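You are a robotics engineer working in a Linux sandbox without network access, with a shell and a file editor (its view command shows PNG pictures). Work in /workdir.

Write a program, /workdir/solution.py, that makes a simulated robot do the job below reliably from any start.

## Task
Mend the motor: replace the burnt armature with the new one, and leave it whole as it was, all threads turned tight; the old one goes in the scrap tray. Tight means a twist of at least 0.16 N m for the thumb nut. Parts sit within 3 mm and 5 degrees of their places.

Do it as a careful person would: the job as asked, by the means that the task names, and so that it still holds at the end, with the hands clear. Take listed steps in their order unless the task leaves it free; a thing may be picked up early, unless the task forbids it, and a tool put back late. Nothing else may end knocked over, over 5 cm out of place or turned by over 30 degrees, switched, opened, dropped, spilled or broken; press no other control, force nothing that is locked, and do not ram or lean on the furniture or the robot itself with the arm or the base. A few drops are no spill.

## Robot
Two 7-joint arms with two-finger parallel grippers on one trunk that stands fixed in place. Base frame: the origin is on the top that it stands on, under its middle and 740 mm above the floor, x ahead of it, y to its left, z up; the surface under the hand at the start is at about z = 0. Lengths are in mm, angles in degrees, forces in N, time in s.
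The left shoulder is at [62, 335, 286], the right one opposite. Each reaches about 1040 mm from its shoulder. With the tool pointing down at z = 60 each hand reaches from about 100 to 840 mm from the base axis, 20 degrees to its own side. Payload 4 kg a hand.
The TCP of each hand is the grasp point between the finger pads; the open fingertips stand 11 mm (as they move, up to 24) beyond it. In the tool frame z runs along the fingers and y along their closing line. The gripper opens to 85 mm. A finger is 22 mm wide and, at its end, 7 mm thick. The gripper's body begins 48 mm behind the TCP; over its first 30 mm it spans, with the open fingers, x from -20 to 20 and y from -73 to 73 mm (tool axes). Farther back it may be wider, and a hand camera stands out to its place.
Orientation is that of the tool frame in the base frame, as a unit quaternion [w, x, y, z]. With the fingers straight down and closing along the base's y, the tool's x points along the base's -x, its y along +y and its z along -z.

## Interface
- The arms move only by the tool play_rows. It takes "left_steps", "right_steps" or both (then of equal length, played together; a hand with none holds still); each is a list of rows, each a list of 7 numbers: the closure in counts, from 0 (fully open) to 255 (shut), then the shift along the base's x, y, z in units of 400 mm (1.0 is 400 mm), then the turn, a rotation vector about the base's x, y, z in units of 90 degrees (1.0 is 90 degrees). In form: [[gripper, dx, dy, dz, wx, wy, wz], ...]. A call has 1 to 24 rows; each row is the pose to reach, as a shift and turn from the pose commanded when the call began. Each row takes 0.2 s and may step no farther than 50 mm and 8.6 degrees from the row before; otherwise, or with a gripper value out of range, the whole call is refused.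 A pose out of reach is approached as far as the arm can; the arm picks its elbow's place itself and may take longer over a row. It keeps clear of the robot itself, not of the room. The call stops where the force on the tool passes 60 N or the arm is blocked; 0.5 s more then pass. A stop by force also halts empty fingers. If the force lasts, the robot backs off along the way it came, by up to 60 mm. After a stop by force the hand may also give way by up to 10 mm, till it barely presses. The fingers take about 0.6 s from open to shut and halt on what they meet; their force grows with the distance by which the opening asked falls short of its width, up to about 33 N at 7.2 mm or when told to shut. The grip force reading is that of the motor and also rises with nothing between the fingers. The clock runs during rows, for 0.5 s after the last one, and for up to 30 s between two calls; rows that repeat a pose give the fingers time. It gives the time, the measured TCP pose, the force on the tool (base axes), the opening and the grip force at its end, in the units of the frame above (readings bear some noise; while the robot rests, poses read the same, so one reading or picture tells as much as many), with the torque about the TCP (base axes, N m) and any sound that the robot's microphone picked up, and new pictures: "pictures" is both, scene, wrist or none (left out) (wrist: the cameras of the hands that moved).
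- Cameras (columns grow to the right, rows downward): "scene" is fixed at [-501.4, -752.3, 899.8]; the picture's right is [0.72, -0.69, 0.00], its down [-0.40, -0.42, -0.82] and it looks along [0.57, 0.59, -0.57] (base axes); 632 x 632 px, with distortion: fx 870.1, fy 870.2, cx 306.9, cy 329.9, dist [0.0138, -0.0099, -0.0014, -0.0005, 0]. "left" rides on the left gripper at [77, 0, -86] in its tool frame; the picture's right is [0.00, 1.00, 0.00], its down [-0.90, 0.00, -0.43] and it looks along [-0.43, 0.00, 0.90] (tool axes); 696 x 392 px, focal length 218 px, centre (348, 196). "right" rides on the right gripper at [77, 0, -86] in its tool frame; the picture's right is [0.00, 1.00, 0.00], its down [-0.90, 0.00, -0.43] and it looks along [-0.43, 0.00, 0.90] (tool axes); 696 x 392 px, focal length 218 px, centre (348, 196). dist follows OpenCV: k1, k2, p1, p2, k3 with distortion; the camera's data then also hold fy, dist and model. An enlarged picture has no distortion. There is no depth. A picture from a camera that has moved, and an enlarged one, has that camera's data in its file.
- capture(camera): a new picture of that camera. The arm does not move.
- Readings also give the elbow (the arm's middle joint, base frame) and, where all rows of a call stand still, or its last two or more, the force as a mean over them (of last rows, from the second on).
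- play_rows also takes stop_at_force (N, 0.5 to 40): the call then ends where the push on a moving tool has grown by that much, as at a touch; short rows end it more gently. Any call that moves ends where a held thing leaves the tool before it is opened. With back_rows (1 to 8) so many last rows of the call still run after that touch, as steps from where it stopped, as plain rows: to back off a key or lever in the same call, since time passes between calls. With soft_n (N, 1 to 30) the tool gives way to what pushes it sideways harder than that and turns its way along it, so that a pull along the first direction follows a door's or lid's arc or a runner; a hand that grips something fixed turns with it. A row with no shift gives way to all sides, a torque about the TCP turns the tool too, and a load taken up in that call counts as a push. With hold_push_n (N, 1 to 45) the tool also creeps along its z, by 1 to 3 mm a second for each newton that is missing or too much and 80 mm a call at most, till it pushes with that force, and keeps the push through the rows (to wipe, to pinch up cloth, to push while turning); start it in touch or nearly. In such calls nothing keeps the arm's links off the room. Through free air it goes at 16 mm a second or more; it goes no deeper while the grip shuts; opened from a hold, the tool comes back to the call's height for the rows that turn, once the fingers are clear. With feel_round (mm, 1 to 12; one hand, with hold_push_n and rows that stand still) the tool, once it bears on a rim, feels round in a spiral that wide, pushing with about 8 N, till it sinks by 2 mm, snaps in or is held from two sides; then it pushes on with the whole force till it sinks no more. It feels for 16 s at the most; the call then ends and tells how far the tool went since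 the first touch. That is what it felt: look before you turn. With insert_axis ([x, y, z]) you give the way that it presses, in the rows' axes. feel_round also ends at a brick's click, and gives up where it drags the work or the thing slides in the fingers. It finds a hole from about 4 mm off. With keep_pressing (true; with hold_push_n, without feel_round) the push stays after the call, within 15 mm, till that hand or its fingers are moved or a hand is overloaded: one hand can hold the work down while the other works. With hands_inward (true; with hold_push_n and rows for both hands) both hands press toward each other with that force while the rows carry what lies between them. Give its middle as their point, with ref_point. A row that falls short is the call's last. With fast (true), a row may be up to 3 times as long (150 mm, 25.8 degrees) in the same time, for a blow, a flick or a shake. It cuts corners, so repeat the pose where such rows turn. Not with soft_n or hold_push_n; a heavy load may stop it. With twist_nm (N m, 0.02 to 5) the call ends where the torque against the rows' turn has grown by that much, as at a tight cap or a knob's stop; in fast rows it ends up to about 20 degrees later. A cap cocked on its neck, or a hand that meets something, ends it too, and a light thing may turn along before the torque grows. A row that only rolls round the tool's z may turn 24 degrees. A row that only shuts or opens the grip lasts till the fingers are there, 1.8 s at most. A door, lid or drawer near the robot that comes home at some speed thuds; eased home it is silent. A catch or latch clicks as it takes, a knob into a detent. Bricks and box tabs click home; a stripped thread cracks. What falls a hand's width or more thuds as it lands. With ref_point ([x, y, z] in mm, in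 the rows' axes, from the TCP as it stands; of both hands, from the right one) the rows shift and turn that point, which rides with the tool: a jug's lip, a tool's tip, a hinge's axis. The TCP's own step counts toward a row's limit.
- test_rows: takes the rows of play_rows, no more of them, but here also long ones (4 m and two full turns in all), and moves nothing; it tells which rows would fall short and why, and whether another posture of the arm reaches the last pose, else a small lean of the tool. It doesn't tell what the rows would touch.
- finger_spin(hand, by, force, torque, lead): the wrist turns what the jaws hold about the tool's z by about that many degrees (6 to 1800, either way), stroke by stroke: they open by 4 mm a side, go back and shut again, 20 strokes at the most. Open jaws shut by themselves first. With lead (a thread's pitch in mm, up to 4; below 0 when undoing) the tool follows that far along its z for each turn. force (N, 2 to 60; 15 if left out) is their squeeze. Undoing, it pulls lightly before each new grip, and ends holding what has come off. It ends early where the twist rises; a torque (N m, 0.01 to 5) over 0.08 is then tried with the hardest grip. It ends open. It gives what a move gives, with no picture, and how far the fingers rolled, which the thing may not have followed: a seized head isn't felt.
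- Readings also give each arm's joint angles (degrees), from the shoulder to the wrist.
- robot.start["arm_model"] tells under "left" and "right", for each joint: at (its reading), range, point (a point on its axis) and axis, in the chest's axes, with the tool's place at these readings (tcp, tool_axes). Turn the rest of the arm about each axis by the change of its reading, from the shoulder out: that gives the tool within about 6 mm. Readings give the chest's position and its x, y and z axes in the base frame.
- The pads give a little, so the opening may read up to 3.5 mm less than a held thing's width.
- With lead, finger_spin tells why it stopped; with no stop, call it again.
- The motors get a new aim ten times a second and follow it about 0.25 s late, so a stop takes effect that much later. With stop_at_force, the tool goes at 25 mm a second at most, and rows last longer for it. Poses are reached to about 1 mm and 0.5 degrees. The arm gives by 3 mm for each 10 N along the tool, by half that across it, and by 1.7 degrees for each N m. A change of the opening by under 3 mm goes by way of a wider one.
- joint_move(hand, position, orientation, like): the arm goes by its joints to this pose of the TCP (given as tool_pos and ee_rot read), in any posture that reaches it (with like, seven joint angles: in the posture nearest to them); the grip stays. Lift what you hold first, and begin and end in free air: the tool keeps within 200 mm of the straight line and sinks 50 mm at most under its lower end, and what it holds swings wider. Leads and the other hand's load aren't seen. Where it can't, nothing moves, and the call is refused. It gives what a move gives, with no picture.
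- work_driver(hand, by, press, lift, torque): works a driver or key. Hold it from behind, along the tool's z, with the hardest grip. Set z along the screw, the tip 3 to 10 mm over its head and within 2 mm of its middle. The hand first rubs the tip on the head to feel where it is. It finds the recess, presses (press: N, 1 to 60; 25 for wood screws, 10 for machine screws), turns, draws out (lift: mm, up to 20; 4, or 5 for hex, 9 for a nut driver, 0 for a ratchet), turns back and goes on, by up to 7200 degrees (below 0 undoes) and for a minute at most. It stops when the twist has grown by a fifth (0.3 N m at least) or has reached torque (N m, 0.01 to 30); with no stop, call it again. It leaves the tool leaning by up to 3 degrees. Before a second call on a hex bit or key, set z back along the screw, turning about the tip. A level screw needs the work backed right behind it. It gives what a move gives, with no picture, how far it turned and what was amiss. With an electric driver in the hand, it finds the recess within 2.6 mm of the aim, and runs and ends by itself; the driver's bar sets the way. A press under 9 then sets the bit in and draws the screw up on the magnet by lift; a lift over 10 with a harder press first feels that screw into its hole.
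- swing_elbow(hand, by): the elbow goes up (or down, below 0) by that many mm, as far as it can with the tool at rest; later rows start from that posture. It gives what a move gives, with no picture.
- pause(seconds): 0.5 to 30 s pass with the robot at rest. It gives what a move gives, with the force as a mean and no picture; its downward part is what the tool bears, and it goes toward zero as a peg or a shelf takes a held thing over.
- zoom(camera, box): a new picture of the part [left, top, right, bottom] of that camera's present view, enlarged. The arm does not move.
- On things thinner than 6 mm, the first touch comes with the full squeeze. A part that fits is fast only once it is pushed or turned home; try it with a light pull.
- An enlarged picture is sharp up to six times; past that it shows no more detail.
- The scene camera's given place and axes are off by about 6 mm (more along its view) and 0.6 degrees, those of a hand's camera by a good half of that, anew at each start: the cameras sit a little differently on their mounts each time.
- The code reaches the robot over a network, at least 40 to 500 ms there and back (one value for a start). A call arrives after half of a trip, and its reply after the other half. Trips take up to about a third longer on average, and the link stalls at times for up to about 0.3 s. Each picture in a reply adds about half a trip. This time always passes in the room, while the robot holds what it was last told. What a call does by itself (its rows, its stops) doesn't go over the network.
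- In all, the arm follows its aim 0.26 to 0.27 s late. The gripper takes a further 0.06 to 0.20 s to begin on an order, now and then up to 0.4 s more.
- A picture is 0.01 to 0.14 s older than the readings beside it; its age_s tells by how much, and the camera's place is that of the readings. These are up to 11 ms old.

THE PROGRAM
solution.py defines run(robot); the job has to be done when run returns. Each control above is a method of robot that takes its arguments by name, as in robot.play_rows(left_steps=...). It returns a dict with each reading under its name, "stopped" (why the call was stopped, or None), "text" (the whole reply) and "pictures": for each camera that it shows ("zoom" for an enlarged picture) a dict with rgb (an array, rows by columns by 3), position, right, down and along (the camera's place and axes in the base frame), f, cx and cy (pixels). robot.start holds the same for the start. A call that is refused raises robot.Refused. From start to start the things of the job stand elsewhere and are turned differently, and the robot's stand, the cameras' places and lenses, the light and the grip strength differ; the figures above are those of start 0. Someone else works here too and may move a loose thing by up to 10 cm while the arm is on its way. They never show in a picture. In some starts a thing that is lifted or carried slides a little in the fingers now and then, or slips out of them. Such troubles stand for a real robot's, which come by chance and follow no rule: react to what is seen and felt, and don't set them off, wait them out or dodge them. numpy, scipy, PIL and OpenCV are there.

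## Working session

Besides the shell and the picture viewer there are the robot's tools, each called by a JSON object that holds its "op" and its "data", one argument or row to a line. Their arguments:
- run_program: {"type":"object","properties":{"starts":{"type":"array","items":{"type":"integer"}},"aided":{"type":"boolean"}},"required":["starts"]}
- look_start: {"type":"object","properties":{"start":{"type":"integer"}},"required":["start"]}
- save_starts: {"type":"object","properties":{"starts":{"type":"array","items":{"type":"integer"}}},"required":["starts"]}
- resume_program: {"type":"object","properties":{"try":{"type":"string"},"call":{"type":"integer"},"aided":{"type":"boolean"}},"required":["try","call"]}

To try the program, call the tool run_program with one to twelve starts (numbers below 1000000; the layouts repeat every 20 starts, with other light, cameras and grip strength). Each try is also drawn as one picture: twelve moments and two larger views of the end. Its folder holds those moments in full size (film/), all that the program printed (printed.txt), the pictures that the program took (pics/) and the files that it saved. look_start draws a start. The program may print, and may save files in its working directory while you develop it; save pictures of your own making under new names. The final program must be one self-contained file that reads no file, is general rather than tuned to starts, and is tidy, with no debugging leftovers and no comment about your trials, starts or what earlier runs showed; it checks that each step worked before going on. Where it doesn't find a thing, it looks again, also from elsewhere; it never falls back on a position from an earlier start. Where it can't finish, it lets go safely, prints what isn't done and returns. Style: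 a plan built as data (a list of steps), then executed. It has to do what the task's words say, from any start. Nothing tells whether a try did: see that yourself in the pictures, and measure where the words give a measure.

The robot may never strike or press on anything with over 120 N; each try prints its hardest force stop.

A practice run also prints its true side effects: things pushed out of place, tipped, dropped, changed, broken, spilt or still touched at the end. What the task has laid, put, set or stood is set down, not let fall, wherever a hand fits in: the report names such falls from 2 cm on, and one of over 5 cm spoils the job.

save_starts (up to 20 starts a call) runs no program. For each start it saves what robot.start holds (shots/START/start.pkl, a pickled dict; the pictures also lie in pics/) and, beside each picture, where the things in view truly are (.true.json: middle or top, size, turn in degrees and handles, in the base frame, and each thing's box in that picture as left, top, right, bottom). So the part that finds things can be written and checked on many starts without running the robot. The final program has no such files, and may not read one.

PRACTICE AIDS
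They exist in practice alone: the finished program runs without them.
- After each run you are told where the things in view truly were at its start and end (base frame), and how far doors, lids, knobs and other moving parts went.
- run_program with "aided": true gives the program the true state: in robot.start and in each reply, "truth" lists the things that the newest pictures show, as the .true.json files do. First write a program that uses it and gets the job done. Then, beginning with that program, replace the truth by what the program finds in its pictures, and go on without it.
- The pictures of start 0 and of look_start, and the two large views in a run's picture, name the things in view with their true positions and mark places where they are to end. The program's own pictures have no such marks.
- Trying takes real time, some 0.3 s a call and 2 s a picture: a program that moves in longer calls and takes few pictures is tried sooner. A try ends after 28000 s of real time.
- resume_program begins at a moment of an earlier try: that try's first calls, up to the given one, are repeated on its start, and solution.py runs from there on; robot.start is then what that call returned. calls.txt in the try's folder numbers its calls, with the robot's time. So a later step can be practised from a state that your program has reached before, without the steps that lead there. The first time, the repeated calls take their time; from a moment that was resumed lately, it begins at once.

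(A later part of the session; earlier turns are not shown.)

```bash
cd /workdir && cp dev/sol_062.py solution.py && wc -l solution.py dev/*.py && cat dev/build.sh
```

```text
  1471 solution.py
    68 dev/base.py
     7 dev/ed.py
    13 dev/finds.py
    22 dev/h.py
    91 dev/hook.py
    46 dev/lab.py
    16 dev/mont.py
   288 dev/p1_049.py
   304 dev/p1_motion.py
   243 dev/p2_vision.py
   732 dev/p3_027.py
   775 dev/p3_036.py
   848 dev/p3_043.py
   888 dev/p3_049.py
   905 dev/p3_057.py
   924 dev/p3_job.py
   565 dev/p3_old.py
    22 dev/plan.py
    20 dev/slides.py
  1078 dev/sol_016.py
  1090 dev/sol_017.py
  1335 dev/sol_041.py
  1471 dev/sol_062.py
    28 dev/t_carry.py
    22 dev/t_drop.py
    23 dev/t_probe.py
    42 dev/t_rel.py
    26 dev/t_res.py
    31 dev/t_roll.py
    33 dev/t_roll2.py
    33 dev/t_slip.py
    24 dev/t_stand.py
    11 dev/t_stuck.py
    16 dev/t_swing.py
    15 dev/tight.py
 13526 total
#!/bin/bash
cd /workdir && cat dev/p1_motion.py dev/p2_vision.py dev/p3_job.py "$@" > solution.py && python3 -m py_compile solution.py && wc -l solution.py
```

```bash
cd /workdir && cat dev/p1_motion.py
```

```text
"""Mend the motor: swap the burnt armature for the new one and close the motor up again.

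Lengths are in mm, angles in degrees, forces in N, twists in N m, all in the base frame.
"""
from contextlib import contextmanager
from dataclasses import dataclass, field
from functools import partial
from itertools import product
from typing import Callable

import cv2
import numpy as np
from scipy.ndimage import distance_transform_edt
from scipy.optimize import least_squares
from scipy.spatial import KDTree
from scipy.spatial.transform import Rotation

X, Y, Z, YAW, PITCH, ROLL = range(6)
UP = np.array([0.0, 0.0, 1.0])


class Setback(Exception):
    """A step did not work; the step may be begun again."""


def wrap(angle, period=360.0):
    """The smallest turn that does the same as angle to a thing that looks the same after each period."""
    return (angle + period / 2) % period - period / 2


def bearing(vector):
    return float(np.degrees(np.arctan2(vector[1], vector[0])))


def level(angle):
    """The level unit vector with this bearing."""
    return np.array([np.cos(np.radians(angle)), np.sin(np.radians(angle)), 0.0])


def at_height(point, z):
    return np.array([point[0], point[1], z], float)


def apart(a, b):
    """The level distance between two points."""
    return float(np.hypot(a[0] - b[0], a[1] - b[1]))


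def turned(angle):
    return Rotation.from_euler("z", angle, degrees=True)


def tool_turn(heading, lean=0.0):
    """The tool pointing down with its camera toward heading, the fingers leaning that way by lean."""
    cos, sin = np.cos(np.radians(lean)), np.sin(np.radians(lean))
    x, z = cos * level(heading) + sin * UP, sin * level(heading) - cos * UP
    return Rotation.from_matrix(np.column_stack([x, np.cross(z, x), z]))


def in_camera(points, tcp, tool_axes, mount):
    """The points in the axes (right, down, along) of a camera; mount is its place and rotation vector on the tool."""
    return ((points - tcp) @ tool_axes - mount[:3]) @ Rotation.from_rotvec(mount[3:], degrees=True).as_matrix()


# ---------------------------------------------------------------------------------------------
# The arms
# ---------------------------------------------------------------------------------------------

UPPER_ARM, FOREARM, WRIST_TO_TCP = 420.8, 314.3, 309.5
FULL_GAP = 85.0
BEND_RANGE = 110.0      # how far the wrist is bent
ROLL_RANGE = 140.0      # how far the last joint is used, either way
ROLL_STEP = 12.0        # per row; the last joint does this alone, faster rolls swing the elbow
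HOVER = 190.0           # a TCP height at which empty fingers clear the motor
LOOKOUT = 300.0         # one at which they clear everything on the bench
HIGH = 380.0            # and one at which they do so in a move by the joints
TRUNK, AHEAD = np.zeros(3), np.array([240.0, 0.0, 0.0])     # both hands reach the second with ease
PARKED_JOINTS = [-10.0, 13.0, 0.0, 78.0, 0.0, 89.0, 0.0]


class Link:
    """The robot with its newest readings."""

    def __init__(self, robot):
        self.robot = robot
        self.reading = robot.start

    def call(self, control, **arguments):
        reply = getattr(self.robot, control)(**arguments)
        if "left_tool_pos" in reply:
            self.reading = reply
        return reply


class Arm:
    """One arm, moved by absolute poses. aim and aim_turn follow the pose that is commanded."""

    def __init__(self, link, side):
        self.link, self.side = link, side
        self.sign = 1.0 if side == "right" else -1.0
        points = np.array(link.robot.start["arm_model"][side]["point"], float)
        self.shoulder = at_height(points[0], points[1][2]) + link.reading["chest position"]
        self.other_shoulder = self.shoulder * [1, -1, 1]
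        self.opening = self.gap
        self.aim, self.aim_turn = self.pos, self.turn
        self.camera = link.robot.start["pictures"][side]
        axes = Rotation.from_matrix(np.transpose([self.camera[name] for name in ("right", "down", "along")]))
        self.mount = np.append(self.turn.inv().apply(self.camera["position"] - self.pos),
                               (self.turn.inv() * axes).as_rotvec(degrees=True))

    def read(self, name):
        return np.array(self.link.reading[f"{self.side}_{name}"], float)

    @property
    def pos(self):
        return self.read("tool_pos")

    @property
    def turn(self):
        return Rotation.from_quat(self.read("ee_rot")[[1, 2, 3, 0]])

    @property
    def gap(self):
        return float(self.read("finger_gap"))

    @property
    def force(self):
        mean = f"{self.side}_mean force" in self.link.reading
        return self.read("mean force" if mean else "contact_force")

    @property
    def heading(self):
        return bearing(self.aim_turn.apply([0, 1, 0])) + 90.0

    @property
    def elbow_has_sunk(self):
        return abs(self.read("joint angles")[2]) > 100

    def azimuth(self, point):
        return bearing(np.subtract(point[:2], self.shoulder[:2]))

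    def roll(self, point, heading):
        """About how far the last joint is from its middle in this pose."""
        return wrap(heading - self.azimuth(point))

    def reaches(self, point, heading, lean=0.0):
        """Whether a pose is within the range of the joints, with the elbow up, and clear of the robot itself."""
        fingers = tool_turn(heading, lean).apply([0, 0, 1])
        wrist, other = point - WRIST_TO_TCP * fingers, self.other_shoulder
        span = np.linalg.norm(wrist - self.shoulder)
        parked_arm = other + 0.23 * (wrist - other)[Z] * level(10 * self.sign)
        gaps = [(wrist, self.shoulder, 190), (wrist, other, 145), (wrist, parked_arm, 100), (wrist, TRUNK, 70),
                (point, self.shoulder, 120), (point, other, 135), (point, TRUNK, 70),
                (point + 90 * level(heading), other, 85)]
        if not 268 < span < 712 or any(apart(end, post) < least for end, post, least in gaps):
            return False
        slope = (np.arcsin((wrist - self.shoulder)[Z] / span)
                 - np.arccos((span ** 2 + FOREARM ** 2 - UPPER_ARM ** 2) / (2 * span * FOREARM)))
        forearm = np.cos(slope) * level(self.azimuth(wrist)) + np.sin(slope) * UP
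        return np.degrees(np.arccos(forearm @ fingers)) < BEND_RANGE and abs(self.roll(wrist, heading)) <= ROLL_RANGE

    def viewpoints(self, point):
        """Two poses (place, heading) from which the camera sees point between the open fingers, if there are any."""
        for swing in (0, 30, -30, 60, -60):
            poses = []
            for heading in self.azimuth(point) + swing + np.array([-30, 30]):
                places = at_height(point, LOOKOUT) - np.outer(sorted(range(-150, 166, 15), key=abs), level(heading))
                poses += [(place, heading) for place in places if self.reaches(place, heading)][:1]
            if len(poses) == 2:
                return poses
        return []

    def play(self, poses, **options):
        """Plays (opening, position, turn) rows. Returns why they were stopped, or None."""
        for first in range(0, len(poses), 24):
            part = poses[first:first + 24]
            rows, before = [], np.zeros(3)
            for opening, point, turn in part:
                swing = (turn * self.aim_turn.inv()).as_rotvec(degrees=True)
                if np.linalg.norm(swing - before) > 180:
                    swing *= 1 - 360 / np.linalg.norm(swing)
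                before = swing
                rows.append([float(np.clip(255 * (1 - opening / FULL_GAP), 0, 255)),
                             *((point - self.aim) / 400).tolist(), *(swing / 90).tolist()])
            reply = self.link.call("play_rows", **{f"{self.side}_steps": rows}, **options)
            self.opening, end, end_turn = part[-1]
            stopped = reply["stopped"]
            fell_short = "out of reach" in reply["text"] and np.linalg.norm(self.pos - end) > 3
            if stopped and "on the row's line" in stopped:
                way = (end - self.aim) / max(np.linalg.norm(end - self.aim), 1e-9)
                self.aim = self.aim + way * (way @ (self.pos - self.aim))
                if (end_turn * self.aim_turn.inv()).magnitude() > 1e-3:
                    self.aim_turn = self.turn
            elif stopped or fell_short or "hold_push_n" in options:
                self.aim, self.aim_turn = self.pos, self.turn
            else:
                self.aim, self.aim_turn = end, end_turn
            if stopped and "left the tool" in stopped:
                raise Setback(f"what the {self.side} hand held has slipped out")
            if fell_short and not stopped:
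                raise Setback(f"the {self.side} arm fell short of its aim")
            if stopped:
                return stopped
        return None

    def line(self, point, step=25.0, turn=None, **options):
        """A straight move, in rows of at most step."""
        point, start, start_turn = np.asarray(point, float), self.aim, self.aim_turn
        swing = np.zeros(3) if turn is None else (turn * start_turn.inv()).as_rotvec()
        count = max(np.linalg.norm(point - start) / step, np.degrees(np.linalg.norm(swing)) / 6, 1)
        shares = np.linspace(0, 1, int(np.ceil(count)) + 1)[1:]
        return self.play([(self.opening, start + (point - start) * share,
                           Rotation.from_rotvec(swing * share) * start_turn) for share in shares], **options)

    def go(self, point, step=25.0, turn=None):
        """A straight move through free air."""
        if self.line(point, step, turn):
            raise Setback(f"the {self.side} hand met something on its way")

    def feel(self, z, force, step=1.5):
        """Goes straight up or down to z, or till it touches something. Tells whether it did."""
        return bool(self.line(at_height(self.aim, z), step, stop_at_force=force))

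    def rise(self, z, step=25.0):
        if self.aim[Z] < z:
            self.go(at_height(self.aim, z), step)

    def travel(self, point, heading, lean=0.0, step=40.0):
        """Goes to a pose with a soft start and end: round the shoulder where need be, rising early and sinking late."""
        def polar(where, way, tilt):
            return np.array([self.azimuth(where), apart(where, self.shoulder), self.roll(where, way), tilt])

        def pose(share):
            azimuth, _, roll, tilt = start + change * share
            radius = max(apart(self.aim + shift * share, self.shoulder), min(start[1], end[1], 300))
            z = self.aim[Z] + shift[Z] * (share ** 2 if shift[Z] < 0 else 1 - (1 - share) ** 2)
            return self.opening, at_height(self.shoulder + radius * level(azimuth), z), tool_turn(azimuth + roll, tilt)

        tilt_now = np.degrees(np.arcsin(self.aim_turn.apply([1, 0, 0])[2]))
        start, end = polar(self.aim, self.heading, tilt_now), polar(point, heading, lean)
        change, shift = end - start, point - self.aim
        length = np.linalg.norm([np.radians(change[0]) * max(start[1], end[1]), 1.3 * change[1], 1.6 * shift[Z]])
        angle = np.hypot(change[0] + change[2], change[3])
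        count = int(np.ceil(1.3 * max(length / step, angle / 7.5, 1)))
        speeds = np.minimum(1, np.minimum(np.arange(count) + 0.5, count - 0.5 - np.arange(count)) / (0.2 * count))
        if self.play([pose(share) for share in np.cumsum(speeds) / speeds.sum()]):
            raise Setback(f"the {self.side} hand met something on its way")
        self.trim()

    def climb(self, z):
        """Takes the hand up to z, upright, and to where the arm reaches that high."""
        if self.aim[Z] < z - 5:
            self.rise(HOVER, 40)
            places = np.linspace(at_height(self.aim, z), at_height(AHEAD, z), 20)
            self.travel(next(place for place in places if self.reaches(place, self.azimuth(place))), self.heading)

    def trim(self):
        """The joints stick a little, so no one reading gives the commanded pose: leans toward each."""
        self.aim = self.aim + 0.35 * (self.pos - self.aim)
        self.aim_turn = Rotation.from_rotvec(0.35 * (self.turn * self.aim_turn.inv()).as_rotvec()) * self.aim_turn

    def align(self, point, within=0.45):
        """Brings the measured TCP over point. The joints stick, so small errors are taken by halves."""
        for _ in range(5):
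            miss = apart(self.pos, point)
            if miss < within:
                break
            self.go(self.aim + at_height(point - self.pos, 0) * max(0.5, 1 - 0.5 / miss), 5)
        self.aim = at_height(self.pos, self.aim[Z])

    def grip(self, opening):
        self.play([(opening, self.aim, self.aim_turn)])

    def rolling(self, opening, roll, lift=0.0):
        """The rows that turn the last joint to roll on the spot, rising by lift meanwhile."""
        start = self.roll(self.aim, self.heading)
        shares = np.linspace(0, 1, int(np.ceil(abs(roll - start) / ROLL_STEP)) + 1)[1:]
        return [(opening, self.aim + lift * share * UP, turned((roll - start) * share) * self.aim_turn)
                for share in shares]

    def look(self, point, radius):
        """An enlarged picture of what lies within radius of point."""
        local = in_camera(point, self.pos, self.turn.as_matrix(), self.mount)
        size = np.array(self.camera["rgb"].shape[1::-1])
        middle = self.camera["f"] * local[:2] / local[Z] + [self.camera["cx"], self.camera["cy"]]
        half = max(self.camera["f"] * radius * np.linalg.norm(local) / local[Z] ** 2, 25)
        middle = np.clip(middle, 10, size - 10)
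        box = np.append(np.maximum(middle - half, 0), np.minimum(middle + half, size))
        reply = self.link.call("zoom", camera=self.side, box=[int(edge) for edge in box])
        return View(reply["pictures"]["zoom"], self)

    def park(self):
        """Draws the hand up and takes it aside by the joints, which sets the elbow upright again."""
        azimuth = -10.0 * self.sign
        point = at_height(self.shoulder + 410 * level(azimuth), HIGH)
        if np.linalg.norm(self.pos - point) < 10:
            return
        self.climb(HIGH)
        try:
            self.link.call("joint_move", hand=self.side, position=point.tolist(), like=PARKED_JOINTS,
                           orientation=tool_turn(azimuth).as_quat()[[3, 0, 1, 2]].tolist())
            self.aim, self.aim_turn = self.pos, self.turn
        except self.link.robot.Refused:
            self.travel(point, azimuth)
```

```bash
cd /workdir && sed -n 1,470p dev/p3_job.py
```

```text
# ---------------------------------------------------------------------------------------------
# The things of the job
# ---------------------------------------------------------------------------------------------

STUD_OFFSET, STUD_TOP, MOTOR_TOP = 36.0, 143.0, 146.0
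HOUSING_TOP = 128.0     # a part whose top is higher rests on or in the motor
BRACKET_SEAT, NUT_SEAT, ARMATURE_SEAT = 122.0, 132.0, 16.0
NUT_LOOSE = 138.5       # the foot of a nut that rests on the start of the thread
THREAD_PITCH = 1.0
TIGHT = 0.25            # well over the 0.16 asked for
TRAY_HALF, TRAY_RIM, TRAY_FLOOR = np.array([85.0, 50.0]), 28.0, 4.0
SHAFT_RADIUS, CORE_RADIUS = 4.0, 17.5
CORE_END, PINCH = 22.0, 97.0    # from an armature's tip: where its core begins, and where the pads hold it
CORE_MIDDLE = 52.0              # where they take a lying one
PAD_END, PAD_HALF = 22.0, 11.0  # how far a closed pad reaches beyond the TCP, and to either side
RECOGNISED = 0.55               # the share of a thing's edges that a picture has to show
STEEPEST = 0.55                 # the cosine of the slant beyond which a ring looks like any straight edge

NUT_EDGES = np.vstack([circle(11.9, 14), circle(3.45, 14, count=20)])
BOSS_EDGES = np.vstack([circle(10.7, 14), circle(8.45, 14), circle(4.7, 14, count=20)])
PLATE_EDGES = np.vstack([rectangle(96, 26, 10), mirrored(circle(3.4, 10, STUD_OFFSET, count=20), X)])
ARMATURE_EDGES = np.vstack([circle(11.3, 103.7, count=40), circle(3.95, 117, count=20)])
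LYING_EDGES = shifted(mirrored(np.vstack(      # round the middle of its core, with x toward the tip
    [segment((-start, radius, 0), (-end, radius, 0), count)
     for start, end, radius, count in ((2, 12, 3.8, 4), (37, 68, 17, 10), (88, 102, 11, 7), (107, 116, 3.8, 4))]
    + [segment((-along, 0.7, radius - 0.2), (-along, 4.5, radius - 0.4), 4)
       for along, radius in ((34.5, 17), (69.5, 17), (103.7, 11))]), Y), (CORE_MIDDLE, 0, CORE_RADIUS))

MOTOR = Shape(np.vstack([mirrored(shifted(NUT_EDGES, (STUD_OFFSET, 0, NUT_SEAT)), X),
                         shifted(BOSS_EDGES, (0, 0, BRACKET_SEAT)),
                         mirrored(segment((-22, 13, NUT_SEAT), (22, 13, NUT_SEAT), 12), Y)]))
MOTOR_BASE = np.vstack([rectangle(92, 66, 12, 10), rectangle(136, 24, 6, 16)])
TRAY = Shape(np.vstack([mirrored(segment((-70, 49, TRAY_RIM), (70, 49, TRAY_RIM), 28), Y),
                        mirrored(segment((84, -35, TRAY_RIM), (84, 35, TRAY_RIM), 20), X)]),
             mirrored(mirrored(segment((10, 35, 15), (70, 35, 15), 5), X), Y))


@dataclass(eq=False)
class Kind:
    """A sort of part, in one way of resting."""
    edges: np.ndarray
    spots: np.ndarray       # points on it that show its tint
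    period: float           # it looks the same after this turn; 0 if it is round
    height: float
    radius: float
    grip_z: float           # the TCP's height over its foot
    width: float            # between the pads
    entry: float = 0.0      # the height of its foot where it begins to enter its seat
    push: float = 0.0       # what it takes to seat it
    leeway: float = 0.9     # how far to either side of its edges they are looked for
    rolled: "Kind" = None   # if it has fallen: how it rests after a quarter turn that takes its x down
    swerve: float = 0.0     # and by how much its yaw then differs

    @property
    def free(self):
        """What there is to measure of its pose."""
        return (X, Y, YAW) if self.period else (X, Y)

    @property
    def opening(self):
        """That of fingers that come down round it."""
        return self.width + 16

    def look(self, arm, pose, reach):
        low, high = self.edges[:, :3].min(axis=0), self.edges[:, :3].max(axis=0)
        return arm.look(placed(pose, (low + high) / 2), (high - low).max() / 2 + reach + 6)

    def fit(self, views, pose, reach, swing):
        """Its best pose in the views, within reach and swing of the given one, and the share of edges that agree."""
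        yaws = pose[YAW] + (np.arange(-swing, swing + 1, 1.5) if self.period else np.zeros(1))
        pose, _ = search(views, Shape(self.edges), pose, (reach, reach), 0.5, yaws)
        return refine(views, self.edges, pose, self.free, (1.3 * self.leeway, self.leeway))

    def fit_askew(self, views, pose):
        """Its best pose if it is perched on something, higher than the given pose and at any slant."""
        slant, fits = np.degrees(np.arctan(13 / self.radius)), []
        yaws = pose[YAW] + (np.arange(-9, 10, 3) if self.period else np.arange(0, 180, 20))
        for lift, pitch in ((0, 0), (10, 0), (20, 0), (6, -slant), (6, slant)):
            start, _ = search(views, Shape(pitched(self.edges, pitch)), pose[:3] + lift * UP, (14, 14), 1.0, yaws)
            start[PITCH] = pitch
            fits.append(refine(views, self.edges, start, range(6), (4, 3, 2, 1.3 * self.leeway, self.leeway)))
        return max(fits, key=lambda fit: fit[1])[0]

    def agreement(self, views, pose):
        """The share of its edges that the views show in this pose, or a little beside it."""
        return np.mean([refine([view], self.edges, pose, (X, Y), (1.6 * self.leeway, self.leeway))[1]
                        for view in views])

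    def measure(self, view, pose, reach):
        """Its pose in the view, if it is about as given; else None."""
        pose, agree = self.fit([view], pose, reach, 9)
        return pose if agree > RECOGNISED else None


NUT = Kind(NUT_EDGES, circle(8, 14, count=8), period=0, height=14, radius=12, grip_z=28, width=23.6,
           entry=STUD_TOP, push=4)
NUT_ON_RIM = Kind(np.vstack([mirrored(hoop(11.7, 4.8, 12), X), hoop(7.3, 8.8, 12),
                             mirrored(segment((-3.5, 11.7, 12), (3.5, 11.7, 12), 5), Y)]),
                  segment((0, -6, 22), (0, 6, 22), 4), period=360, height=24, radius=14, grip_z=28, width=23.6,
                  leeway=1.2, rolled=NUT)
NUT_FLIPPED = Kind(np.vstack([circle(11.9, 10, count=24), circle(7.2, 14), circle(3.6, 14, count=12)]),
                   circle(9, 10, count=8), period=0, height=14, radius=12, grip_z=26, width=23.6, rolled=NUT_ON_RIM)

BRACKET = Kind(np.vstack([PLATE_EDGES, BOSS_EDGES]), mirrored(segment((15, 0, 10), (28, 0, 10), 4), X), period=180,
               height=14, radius=50, grip_z=25, width=26, entry=STUD_TOP, push=6)
BRACKET_ON_END = Kind(rectangle(10, 26, 96, 2), segment((0, -9, 96), (0, 9, 96), 4), period=180, height=96, radius=14,
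                      grip_z=100, width=26, rolled=BRACKET)
BRACKET_FLIPPED = Kind(np.vstack([shifted(PLATE_EDGES, (0, 0, 4)), circle(4.7, 14, count=20)]), BRACKET.spots,
                       period=180, height=14, radius=50, grip_z=27, width=26, rolled=BRACKET_ON_END)
BRACKET_ON_SIDE = Kind(np.vstack([shifted(rectangle(96, 10, 26), (0, -2, 0)), segment((-6, 7, 22), (6, 7, 22), 10)]),
                       segment((-40, -2, 26), (40, -2, 26), 8), period=360, height=26, radius=50, grip_z=28, width=12,
                       rolled=BRACKET_ON_END, swerve=-90)

ARMATURE = Kind(ARMATURE_EDGES, np.vstack([circle(8, 103.7, count=8), circle(13, 78, count=8)]), period=0,
                height=118, radius=18, grip_z=112, width=22.7, entry=95, push=10)
LYING = Kind(LYING_EDGES, np.vstack([segment((-49, 0, 29), (-22, 0, 29), 6), segment((21, 0, 31), (28, 0, 31), 2)]),
             period=360, height=35, radius=60, grip_z=30.5, width=34.5, leeway=1.8, rolled=ARMATURE)


@dataclass(eq=False)
class Part:
    name: str
    kinds: tuple                # the ways in which it may rest, the proper one first
    tint: Callable
    kind: Kind = None
    home: np.ndarray = None     # its pose in the whole motor
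    pose: np.ndarray = None     # where it was last seen or put
    lost: bool = False
    holder: Arm = None
    in_hand: float = 0.0        # its yaw from the holder's heading
    below: float = 0.0          # its foot under the holder's TCP
    barred: list = field(default_factory=list)      # (place, heading) of a hand that got nowhere with it
    missed: list = field(default_factory=list)      # places on the bench where a close look did not find it

    def __post_init__(self):
        self.kind = self.kinds[0]

    @property
    def on_bench(self):
        return not self.holder and not self.lost and self.pose is not None and self.top[Z] < HOUSING_TOP

    @property
    def top(self):
        return self.pose[:3] + self.kind.height * UP

    @property
    def carry_z(self):
        return MOTOR_TOP + 16 + self.kind.grip_z

    @property
    def outline(self):
        return placed(self.pose, self.kind.edges[:, :3])

    @property
    def askew(self):
        return bool(self.pose[PITCH:].any())

    @property
    def headings(self):
        """Those of a hand that can take it. What is in the motor is gripped across the studs."""
        return self.pose[YAW] + np.arange(0, 360, 15 if self.on_bench and not self.kind.period else 180)

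    @contextmanager
    def trying(self, heading):
        """Bars a hand from coming at it this way again, should that lead to a setback."""
        self.barred.append((self.pose, heading))
        yield
        self.barred.pop()

    def is_barred(self, point, heading):
        return self.on_bench and any(apart(point, place) < 8 and abs(wrap(heading - way, 180)) < 50
                                     for place, way in self.barred)

    def recognise(self, views, kind, near):
        """Whether the views show this part about as guessed. If so, notes how and where it rests."""
        kinds = self.kinds if near[Z] + kind.height < HOUSING_TOP else [kind]
        flat = [(kind, kind.fit(views, near, 12, kind.period / 2)[0]) for kind in kinds]
        slanted = [(kind, kind.fit_askew(views, pose)) for kind, pose in flat[:2]]
        perched = [(kind, pose) for kind, pose in slanted if attitude(pose).apply(UP)[Z] > STEEPEST
                   and (placed(pose, kind.edges[:, :3]) - kind.edges[:, :3])[:, Z].max() > near[Z] + 5]
        fits = []
        for kind, pose in flat + perched:
            agree = kind.agreement(views, pose)
            tint = np.nan_to_num([self.tint(view, placed(pose, kind.spots[:, :3])[None], 1.5) for view in views])
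            if min(agree, tint.mean()) > RECOGNISED and sum(apart(pose, place) < 20 for place in self.missed) < 2:
                fits.append((agree - pose[PITCH:].any() * kind.leeway / 6, kind, pose))     # a slant must fit better
        if not fits:
            return False
        _, kind, pose = max(fits, key=lambda fit: fit[0])
        self.kind, self.pose, self.lost = kind, pose, False
        return True


def pinch_point(tip, heading, tilt):
    """Where an armature is pinched while it lies over by tilt, away from heading, having stood upright on tip.

    It rocks first on the rim of its shaft, then on the rim of its core.
    """
    sin, cos = np.sin(np.radians(tilt)), np.cos(np.radians(tilt))
    rims = [(PINCH, SHAFT_RADIUS, SHAFT_RADIUS),
            (PINCH - CORE_END, CORE_RADIUS, SHAFT_RADIUS + np.hypot(CORE_END, CORE_RADIUS - SHAFT_RADIUS))]
    height, back = max((along * cos + radius * sin, pivot + along * sin - radius * cos)
                       for along, radius, pivot in rims)
    return tip - back * level(heading) + height * UP


def tipping_point(tip, heading, lean, tilt):
    """The TCP for that, with the tool leaning toward heading."""
    return pinch_point(tip, heading, tilt) - tool_turn(heading, lean).apply([0, 0, ARMATURE.grip_z - PINCH])


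# ---------------------------------------------------------------------------------------------
# Room for the hand
# ---------------------------------------------------------------------------------------------

BENCH_MIDDLE, BENCH_REACH, CELL = np.array([270.0, -30.0, 0.0]), (280.0, 450.0), 5.0


def column(point, radius, top):
    """Points on the outside of an upright cylinder."""
    return np.vstack([circle(radius, z, point[X], point[Y], count=12)[:, :3] for z in np.arange(top, 0, -15)])


def crowding(obstacles, point, turn, opening, depth):
    """How much the obstacle points crowd a hand that needs depth before and behind its pads; 0 if all are clear."""
    local = turn.inv().apply(obstacles[np.linalg.norm(obstacles - point, axis=1) < 330] - point)
    pad = opening / 2
    boxes = [(-depth, depth, pad + 10, 24), (-20, 20, pad + 20, 6), (-20, 20, pad + 34, -8),
             (-40, 40, 73, -40), (0, 100, 35, -62)]     # in the tool's axes: x from and to, y either way, z up to
    distance = np.min([np.linalg.norm(np.maximum(0, [np.maximum(back - local[:, X], local[:, X] - front),
                                                     np.abs(local[:, Y]) - half, local[:, Z] - end]), axis=0)
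                       for back, front, half, end in boxes], axis=0)
    return float((np.maximum(0, 1 - distance / 20) ** 3).sum())


class Bench:
    """What stands where, as last seen."""

    def __init__(self):
        self.cells = grid(BENCH_MIDDLE, BENCH_REACH, CELL, 0.0)
        self.heights = np.zeros(self.cells.shape[:2])
        self.motor = self.motor_points = self.tray = None
        self.nuts = [Part(name, (NUT, NUT_FLIPPED, NUT_ON_RIM), golden) for name in ("first nut", "second nut")]
        self.bracket = Part("end bracket", (BRACKET, BRACKET_FLIPPED, BRACKET_ON_SIDE, BRACKET_ON_END), steely)
        self.burnt = Part("burnt armature", (ARMATURE, LYING), dull)
        self.new = Part("new armature", (ARMATURE, LYING), golden)
        self.parts = [*self.nuts, self.bracket, self.burnt, self.new]

    def set_motor(self, pose):
        self.motor = pose
        seats = [(self.nuts[0], -STUD_OFFSET, NUT_SEAT), (self.nuts[1], STUD_OFFSET, NUT_SEAT),
                 (self.bracket, 0, BRACKET_SEAT), (self.burnt, 0, ARMATURE_SEAT), (self.new, 0, ARMATURE_SEAT)]
        for part, along, z in seats:
            part.home = pose_at(placed(pose, [along, 0, z]), pose[YAW])
            if part is not self.new:
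                part.pose = part.home
        self.motor_points = np.vstack([column(pose, 30, 96), placed(pose, MOTOR_BASE[:, :3]),
                                       *(column(nut.home, 10, STUD_TOP) for nut in self.nuts)])

    def held_by(self, arm):
        return next((part for part in self.parts if part.holder is arm), None)

    def loose(self, but=None):
        return [part for part in self.parts if part.on_bench and part is not but]

    def distances(self, point):
        return np.linalg.norm(self.cells[..., :2] - point[:2], axis=2)

    def within(self, point, radius):
        return self.distances(point) < radius

    def in_tray(self, points, margin=0.0):
        local = (points[..., :3] - self.tray[:3]) @ turned(self.tray[YAW]).as_matrix()
        return (np.abs(local[..., :2]) < TRAY_HALF + margin).all(axis=-1)

    def resting(self, pose):
        """The pose, set level on the mat or on the floor of the tray."""
        return pose_at(at_height(pose, TRAY_FLOOR * self.in_tray(pose)), pose[YAW])

    def carve(self, views):
        """Heights from several views: nothing stands where any of them sees through to the mat."""
        self.heights[:] = 0
        standing = np.ones(self.heights.shape, bool)
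        for z in range(0, 260, 20):
            standing &= ~np.any([view.shows_mat(self.cells + z * UP) for view in views], axis=0)
            self.heights += 20 * standing
        self.heights[self.within(self.motor, 62) | self.in_tray(self.cells, 8)] = 1

    def motor_crowding(self, kind, foot, heading):
        """How much the motor is in the way of a hand that takes a part there."""
        return crowding(self.motor_points, foot[:3] + kind.grip_z * UP, tool_turn(heading), kind.opening, PAD_HALF)

    def obstacles(self, target):
        """Points on everything that the hand must miss when it goes for the target part.

        The views leave heights too great at the edges of things, where they are taken to slope.
        """
        cells, outline = self.cells[::2, ::2], target.outline[:, :2]
        heights = np.minimum(self.heights, 15 + 2 * CELL * distance_transform_edt(self.heights > 1))[::2, ::2]
        own = KDTree(np.vstack([outline, (outline + outline.mean(axis=0)) / 2]))
        heights *= own.query(cells[..., :2])[0] > 7 + target.kind.height / 8
        points = [cells[heights >= z] + z * UP for z in range(20, 261, 20)]
        points += [column(TRUNK, 55, 400), placed(self.tray, TRAY.edges[:, :3]), self.motor_points]
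        points += [column(part.pose, CORE_RADIUS, part.top[Z]) if part.kind is ARMATURE else part.outline[::4]
                   for part in self.loose(target)]
        return np.vstack(points)

    def free_spot(self, arm, part):
        """Bare mat near the motor, with room for the part and the hand. The best is kept for the bracket."""
        taken, tall = self.heights > 0, (self.heights > 90) | self.within(self.motor, 45)
        for other in self.loose():
            taken |= self.within(other.pose, other.kind.radius)
            if other.kind is ARMATURE:
                tall |= self.within(other.pose, 25)
        if part.kind is NUT and not self.bracket.on_bench:
            taken |= self.within(self.free_spot(arm, self.bracket), BRACKET.radius)
        room = np.minimum(distance_transform_edt(~taken) * CELL - part.kind.radius,
                          (distance_transform_edt(~tall) * CELL - 45) / 2)
        wanted, spread, handy = (70, 80, 460) if part.kind.rolled else (30, 0, 600)
        x, y, reach = self.cells[..., X], self.cells[..., Y], self.distances(arm.shoulder)
        merit = np.minimum(room, wanted) - 0.04 * self.distances(self.motor) - 0.3 * np.maximum(reach - handy, 0)
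        merit[(reach < 290) | (reach > 600) | self.within(arm.other_shoulder, 255)] = -np.inf
        merit[(x < 175) | (x > 360 + spread) | (np.abs(y) > 310 + spread)] = -np.inf
        return self.cells[np.unravel_index(merit.argmax(), merit.shape)]


# ---------------------------------------------------------------------------------------------
# The job
# ---------------------------------------------------------------------------------------------

STROKE = 120.0          # a stroke on a nut runs from this far on one side of the wrist's middle to the other
STROKE_LEAD = 2 * STROKE / 360 * THREAD_PITCH
NUT_OPENING = NUT.width + 11
LIGHT_GRIP = ARMATURE.width - 3.5       # lets an armature swivel between the pads
OUTLOOKS = [((310, -250), (253, -50), (253, 150)), ((230, 190), (320, 30), (330, -140), (340, -330)),
            ((200, -100), (170, 40), (150, 200))]
SIDEWAYS = np.arange(-105, 106, 15)     # the rolls of the wrist that are tried for setting a part down
TIPPING = (50.0, -40.0)                 # the leans of a hand before and after it gives a part a quarter turn
PUSH = 55                               # how far a part that cannot be gripped where it lies is pushed
PUSH_LEANS = (0, -20, 20, -40, 40)
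BLOCKED = 15                            # the crowding by the motor at which a hand runs into it
ATTEMPTS = 18


class Job:
    def __init__(self, robot):
        self.link = Link(robot)
        self.right, self.left = Arm(self.link, "right"), Arm(self.link, "left")
        self.bench = Bench()

    def use(self, arm):
        """Clears the other arm away, and readies this one."""
        (self.left if arm is self.right else self.right).park()
        if arm.elbow_has_sunk:
            arm.park()
        return arm

    # Finding things

    def outlooks(self):
        """Sets of pictures of the whole bench, each from other places than the one before."""
        arm = self.use(self.right)
        if not self.bench.held_by(arm):
            arm.park()
        for places in OUTLOOKS:
            views = []
            for place in places:
                arm.travel(at_height(place, 340), 0.0)
                views.append(arm.look(at_height(place, 0), 225))
            yield views

    def find_motor(self):
        for views in self.outlooks():
            pose, score = search_heights(views, MOTOR, BENCH_MIDDLE, BENCH_REACH, 2.0, np.arange(0, 180, 4))
            if score > 0.45:
                self.bench.set_motor(pose_at(at_height(pose, 0), pose[YAW]))
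                return
        raise Setback("the motor is not to be seen")

    def gauge(self, arm):
        """Measures the motor, and with it how this arm's camera sits."""
        motor, views = self.bench.motor, []
        self.use(arm).climb(LOOKOUT)
        for roll, z, back in ((-125, 310, 100), (-90, 185, 0), (-35, 210, 60), (30, 185, 0), (100, 300, 90)):
            heading = arm.azimuth(motor) + roll
            arm.travel(at_height(motor[:3] - back * level(heading), z), heading)
            views.append(arm.look(at_height(motor, MOTOR_TOP - 6), 56))
        mount, pose, agree = fit_mount(views, MOTOR, motor)
        if agree < 0.7:
            raise Setback("the pictures of the motor don't agree")
        arm.mount = mount
        self.bench.set_motor(pose)

    def surveys(self):
        """The sets of pictures that show the tray; with each, the tray and what else stands about are mapped."""
        for views in self.outlooks():
            tray, score = search(views, TRAY, BENCH_MIDDLE, BENCH_REACH, 2.0, np.arange(0, 180, 2))
            if score > 0.4:
                self.bench.tray = tray
                self.bench.carve(views)
                yield views

    def survey(self):
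        if next(self.surveys(), None) is None:
            raise Setback("the tray is not to be seen")

    def guesses(self, part):
        """How and where a part may rest: as it last did, or as the pictures of the bench suggest."""
        last_yaw = 0.0
        if part.pose is not None:
            last_yaw = part.pose[YAW]
            yield part.kind, self.bench.resting(part.pose) if part.top[Z] < HOUSING_TOP else part.pose
        for views in self.surveys():
            found = []
            for kind in part.kinds:
                avoid = [other.pose for other in self.bench.loose(part)]
                yaws = last_yaw + np.arange(-kind.period / 2, kind.period / 2 + 1, 3)
                for _ in range(4):
                    pose, score = search(views, Shape(kind.edges, kind.spots, part.tint), BENCH_MIDDLE, BENCH_REACH,
                                         1.5, yaws, avoid)
                    avoid.append(pose)
                    found.append((score, kind, pose))
            for score, kind, pose in sorted(found, key=lambda guess: -guess[0])[:8]:
                if score > 0.15:
                    yield kind, self.bench.resting(pose)

    def find(self, part):
        """Tries one guess after another with two looks from above."""
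        arm = self.use(self.right)
        for kind, pose in self.guesses(part):
            arm.climb(LOOKOUT)
            arm.opening, views = FULL_GAP, []
            for place, heading in arm.viewpoints(pose):
                arm.travel(place, heading)
                views.append(kind.look(arm, pose, 12))
            if views and part.recognise(views, kind, pose):
                return
        part.missed.clear()
        raise Setback(f"the {part.name} is not to be seen")

    def sight(self, arm, part, reach):
        """Measures a part that has to be within reach of where it is thought to be."""
        pose = part.pose if part.askew else part.kind.measure(part.kind.look(arm, part.pose, reach), part.pose, reach)
        if pose is None:
            if part.on_bench:
                part.missed.append(part.pose)
            part.lost = True
            raise Setback(f"the {part.name} is not where it was")
        part.pose = pose

    def sight_in_hand(self, part):
        """The pose of a held part, which may have slid down between the pads."""
        arm, kind = part.holder, part.kind
        gripped = pose_at(arm.pos - part.below * UP, arm.heading + part.in_hand)
        view = kind.look(arm, gripped, 10)
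        pose, _ = search([view], Shape(kind.edges), gripped, (16, 16), 0.5, [gripped[YAW]])
        slid, _ = refine([view], kind.edges, pose, (*kind.free, Z), (2.0, 1.2, 0.9))
        pose = kind.measure(view, slid if slid[Z] < gripped[Z] - 2 else pose, 4)
        if pose is None:
            raise Setback(f"the {part.name} does not sit in the fingers as it should")
        part.below = arm.pos[Z] - pose[Z]
        return pose

    def check_seat(self, arm, part):
        """Looks whether a part sits where it was put."""
        put = part.pose
        self.sight(arm, part, 5)
        if apart(part.pose, put) > 2.5:
```

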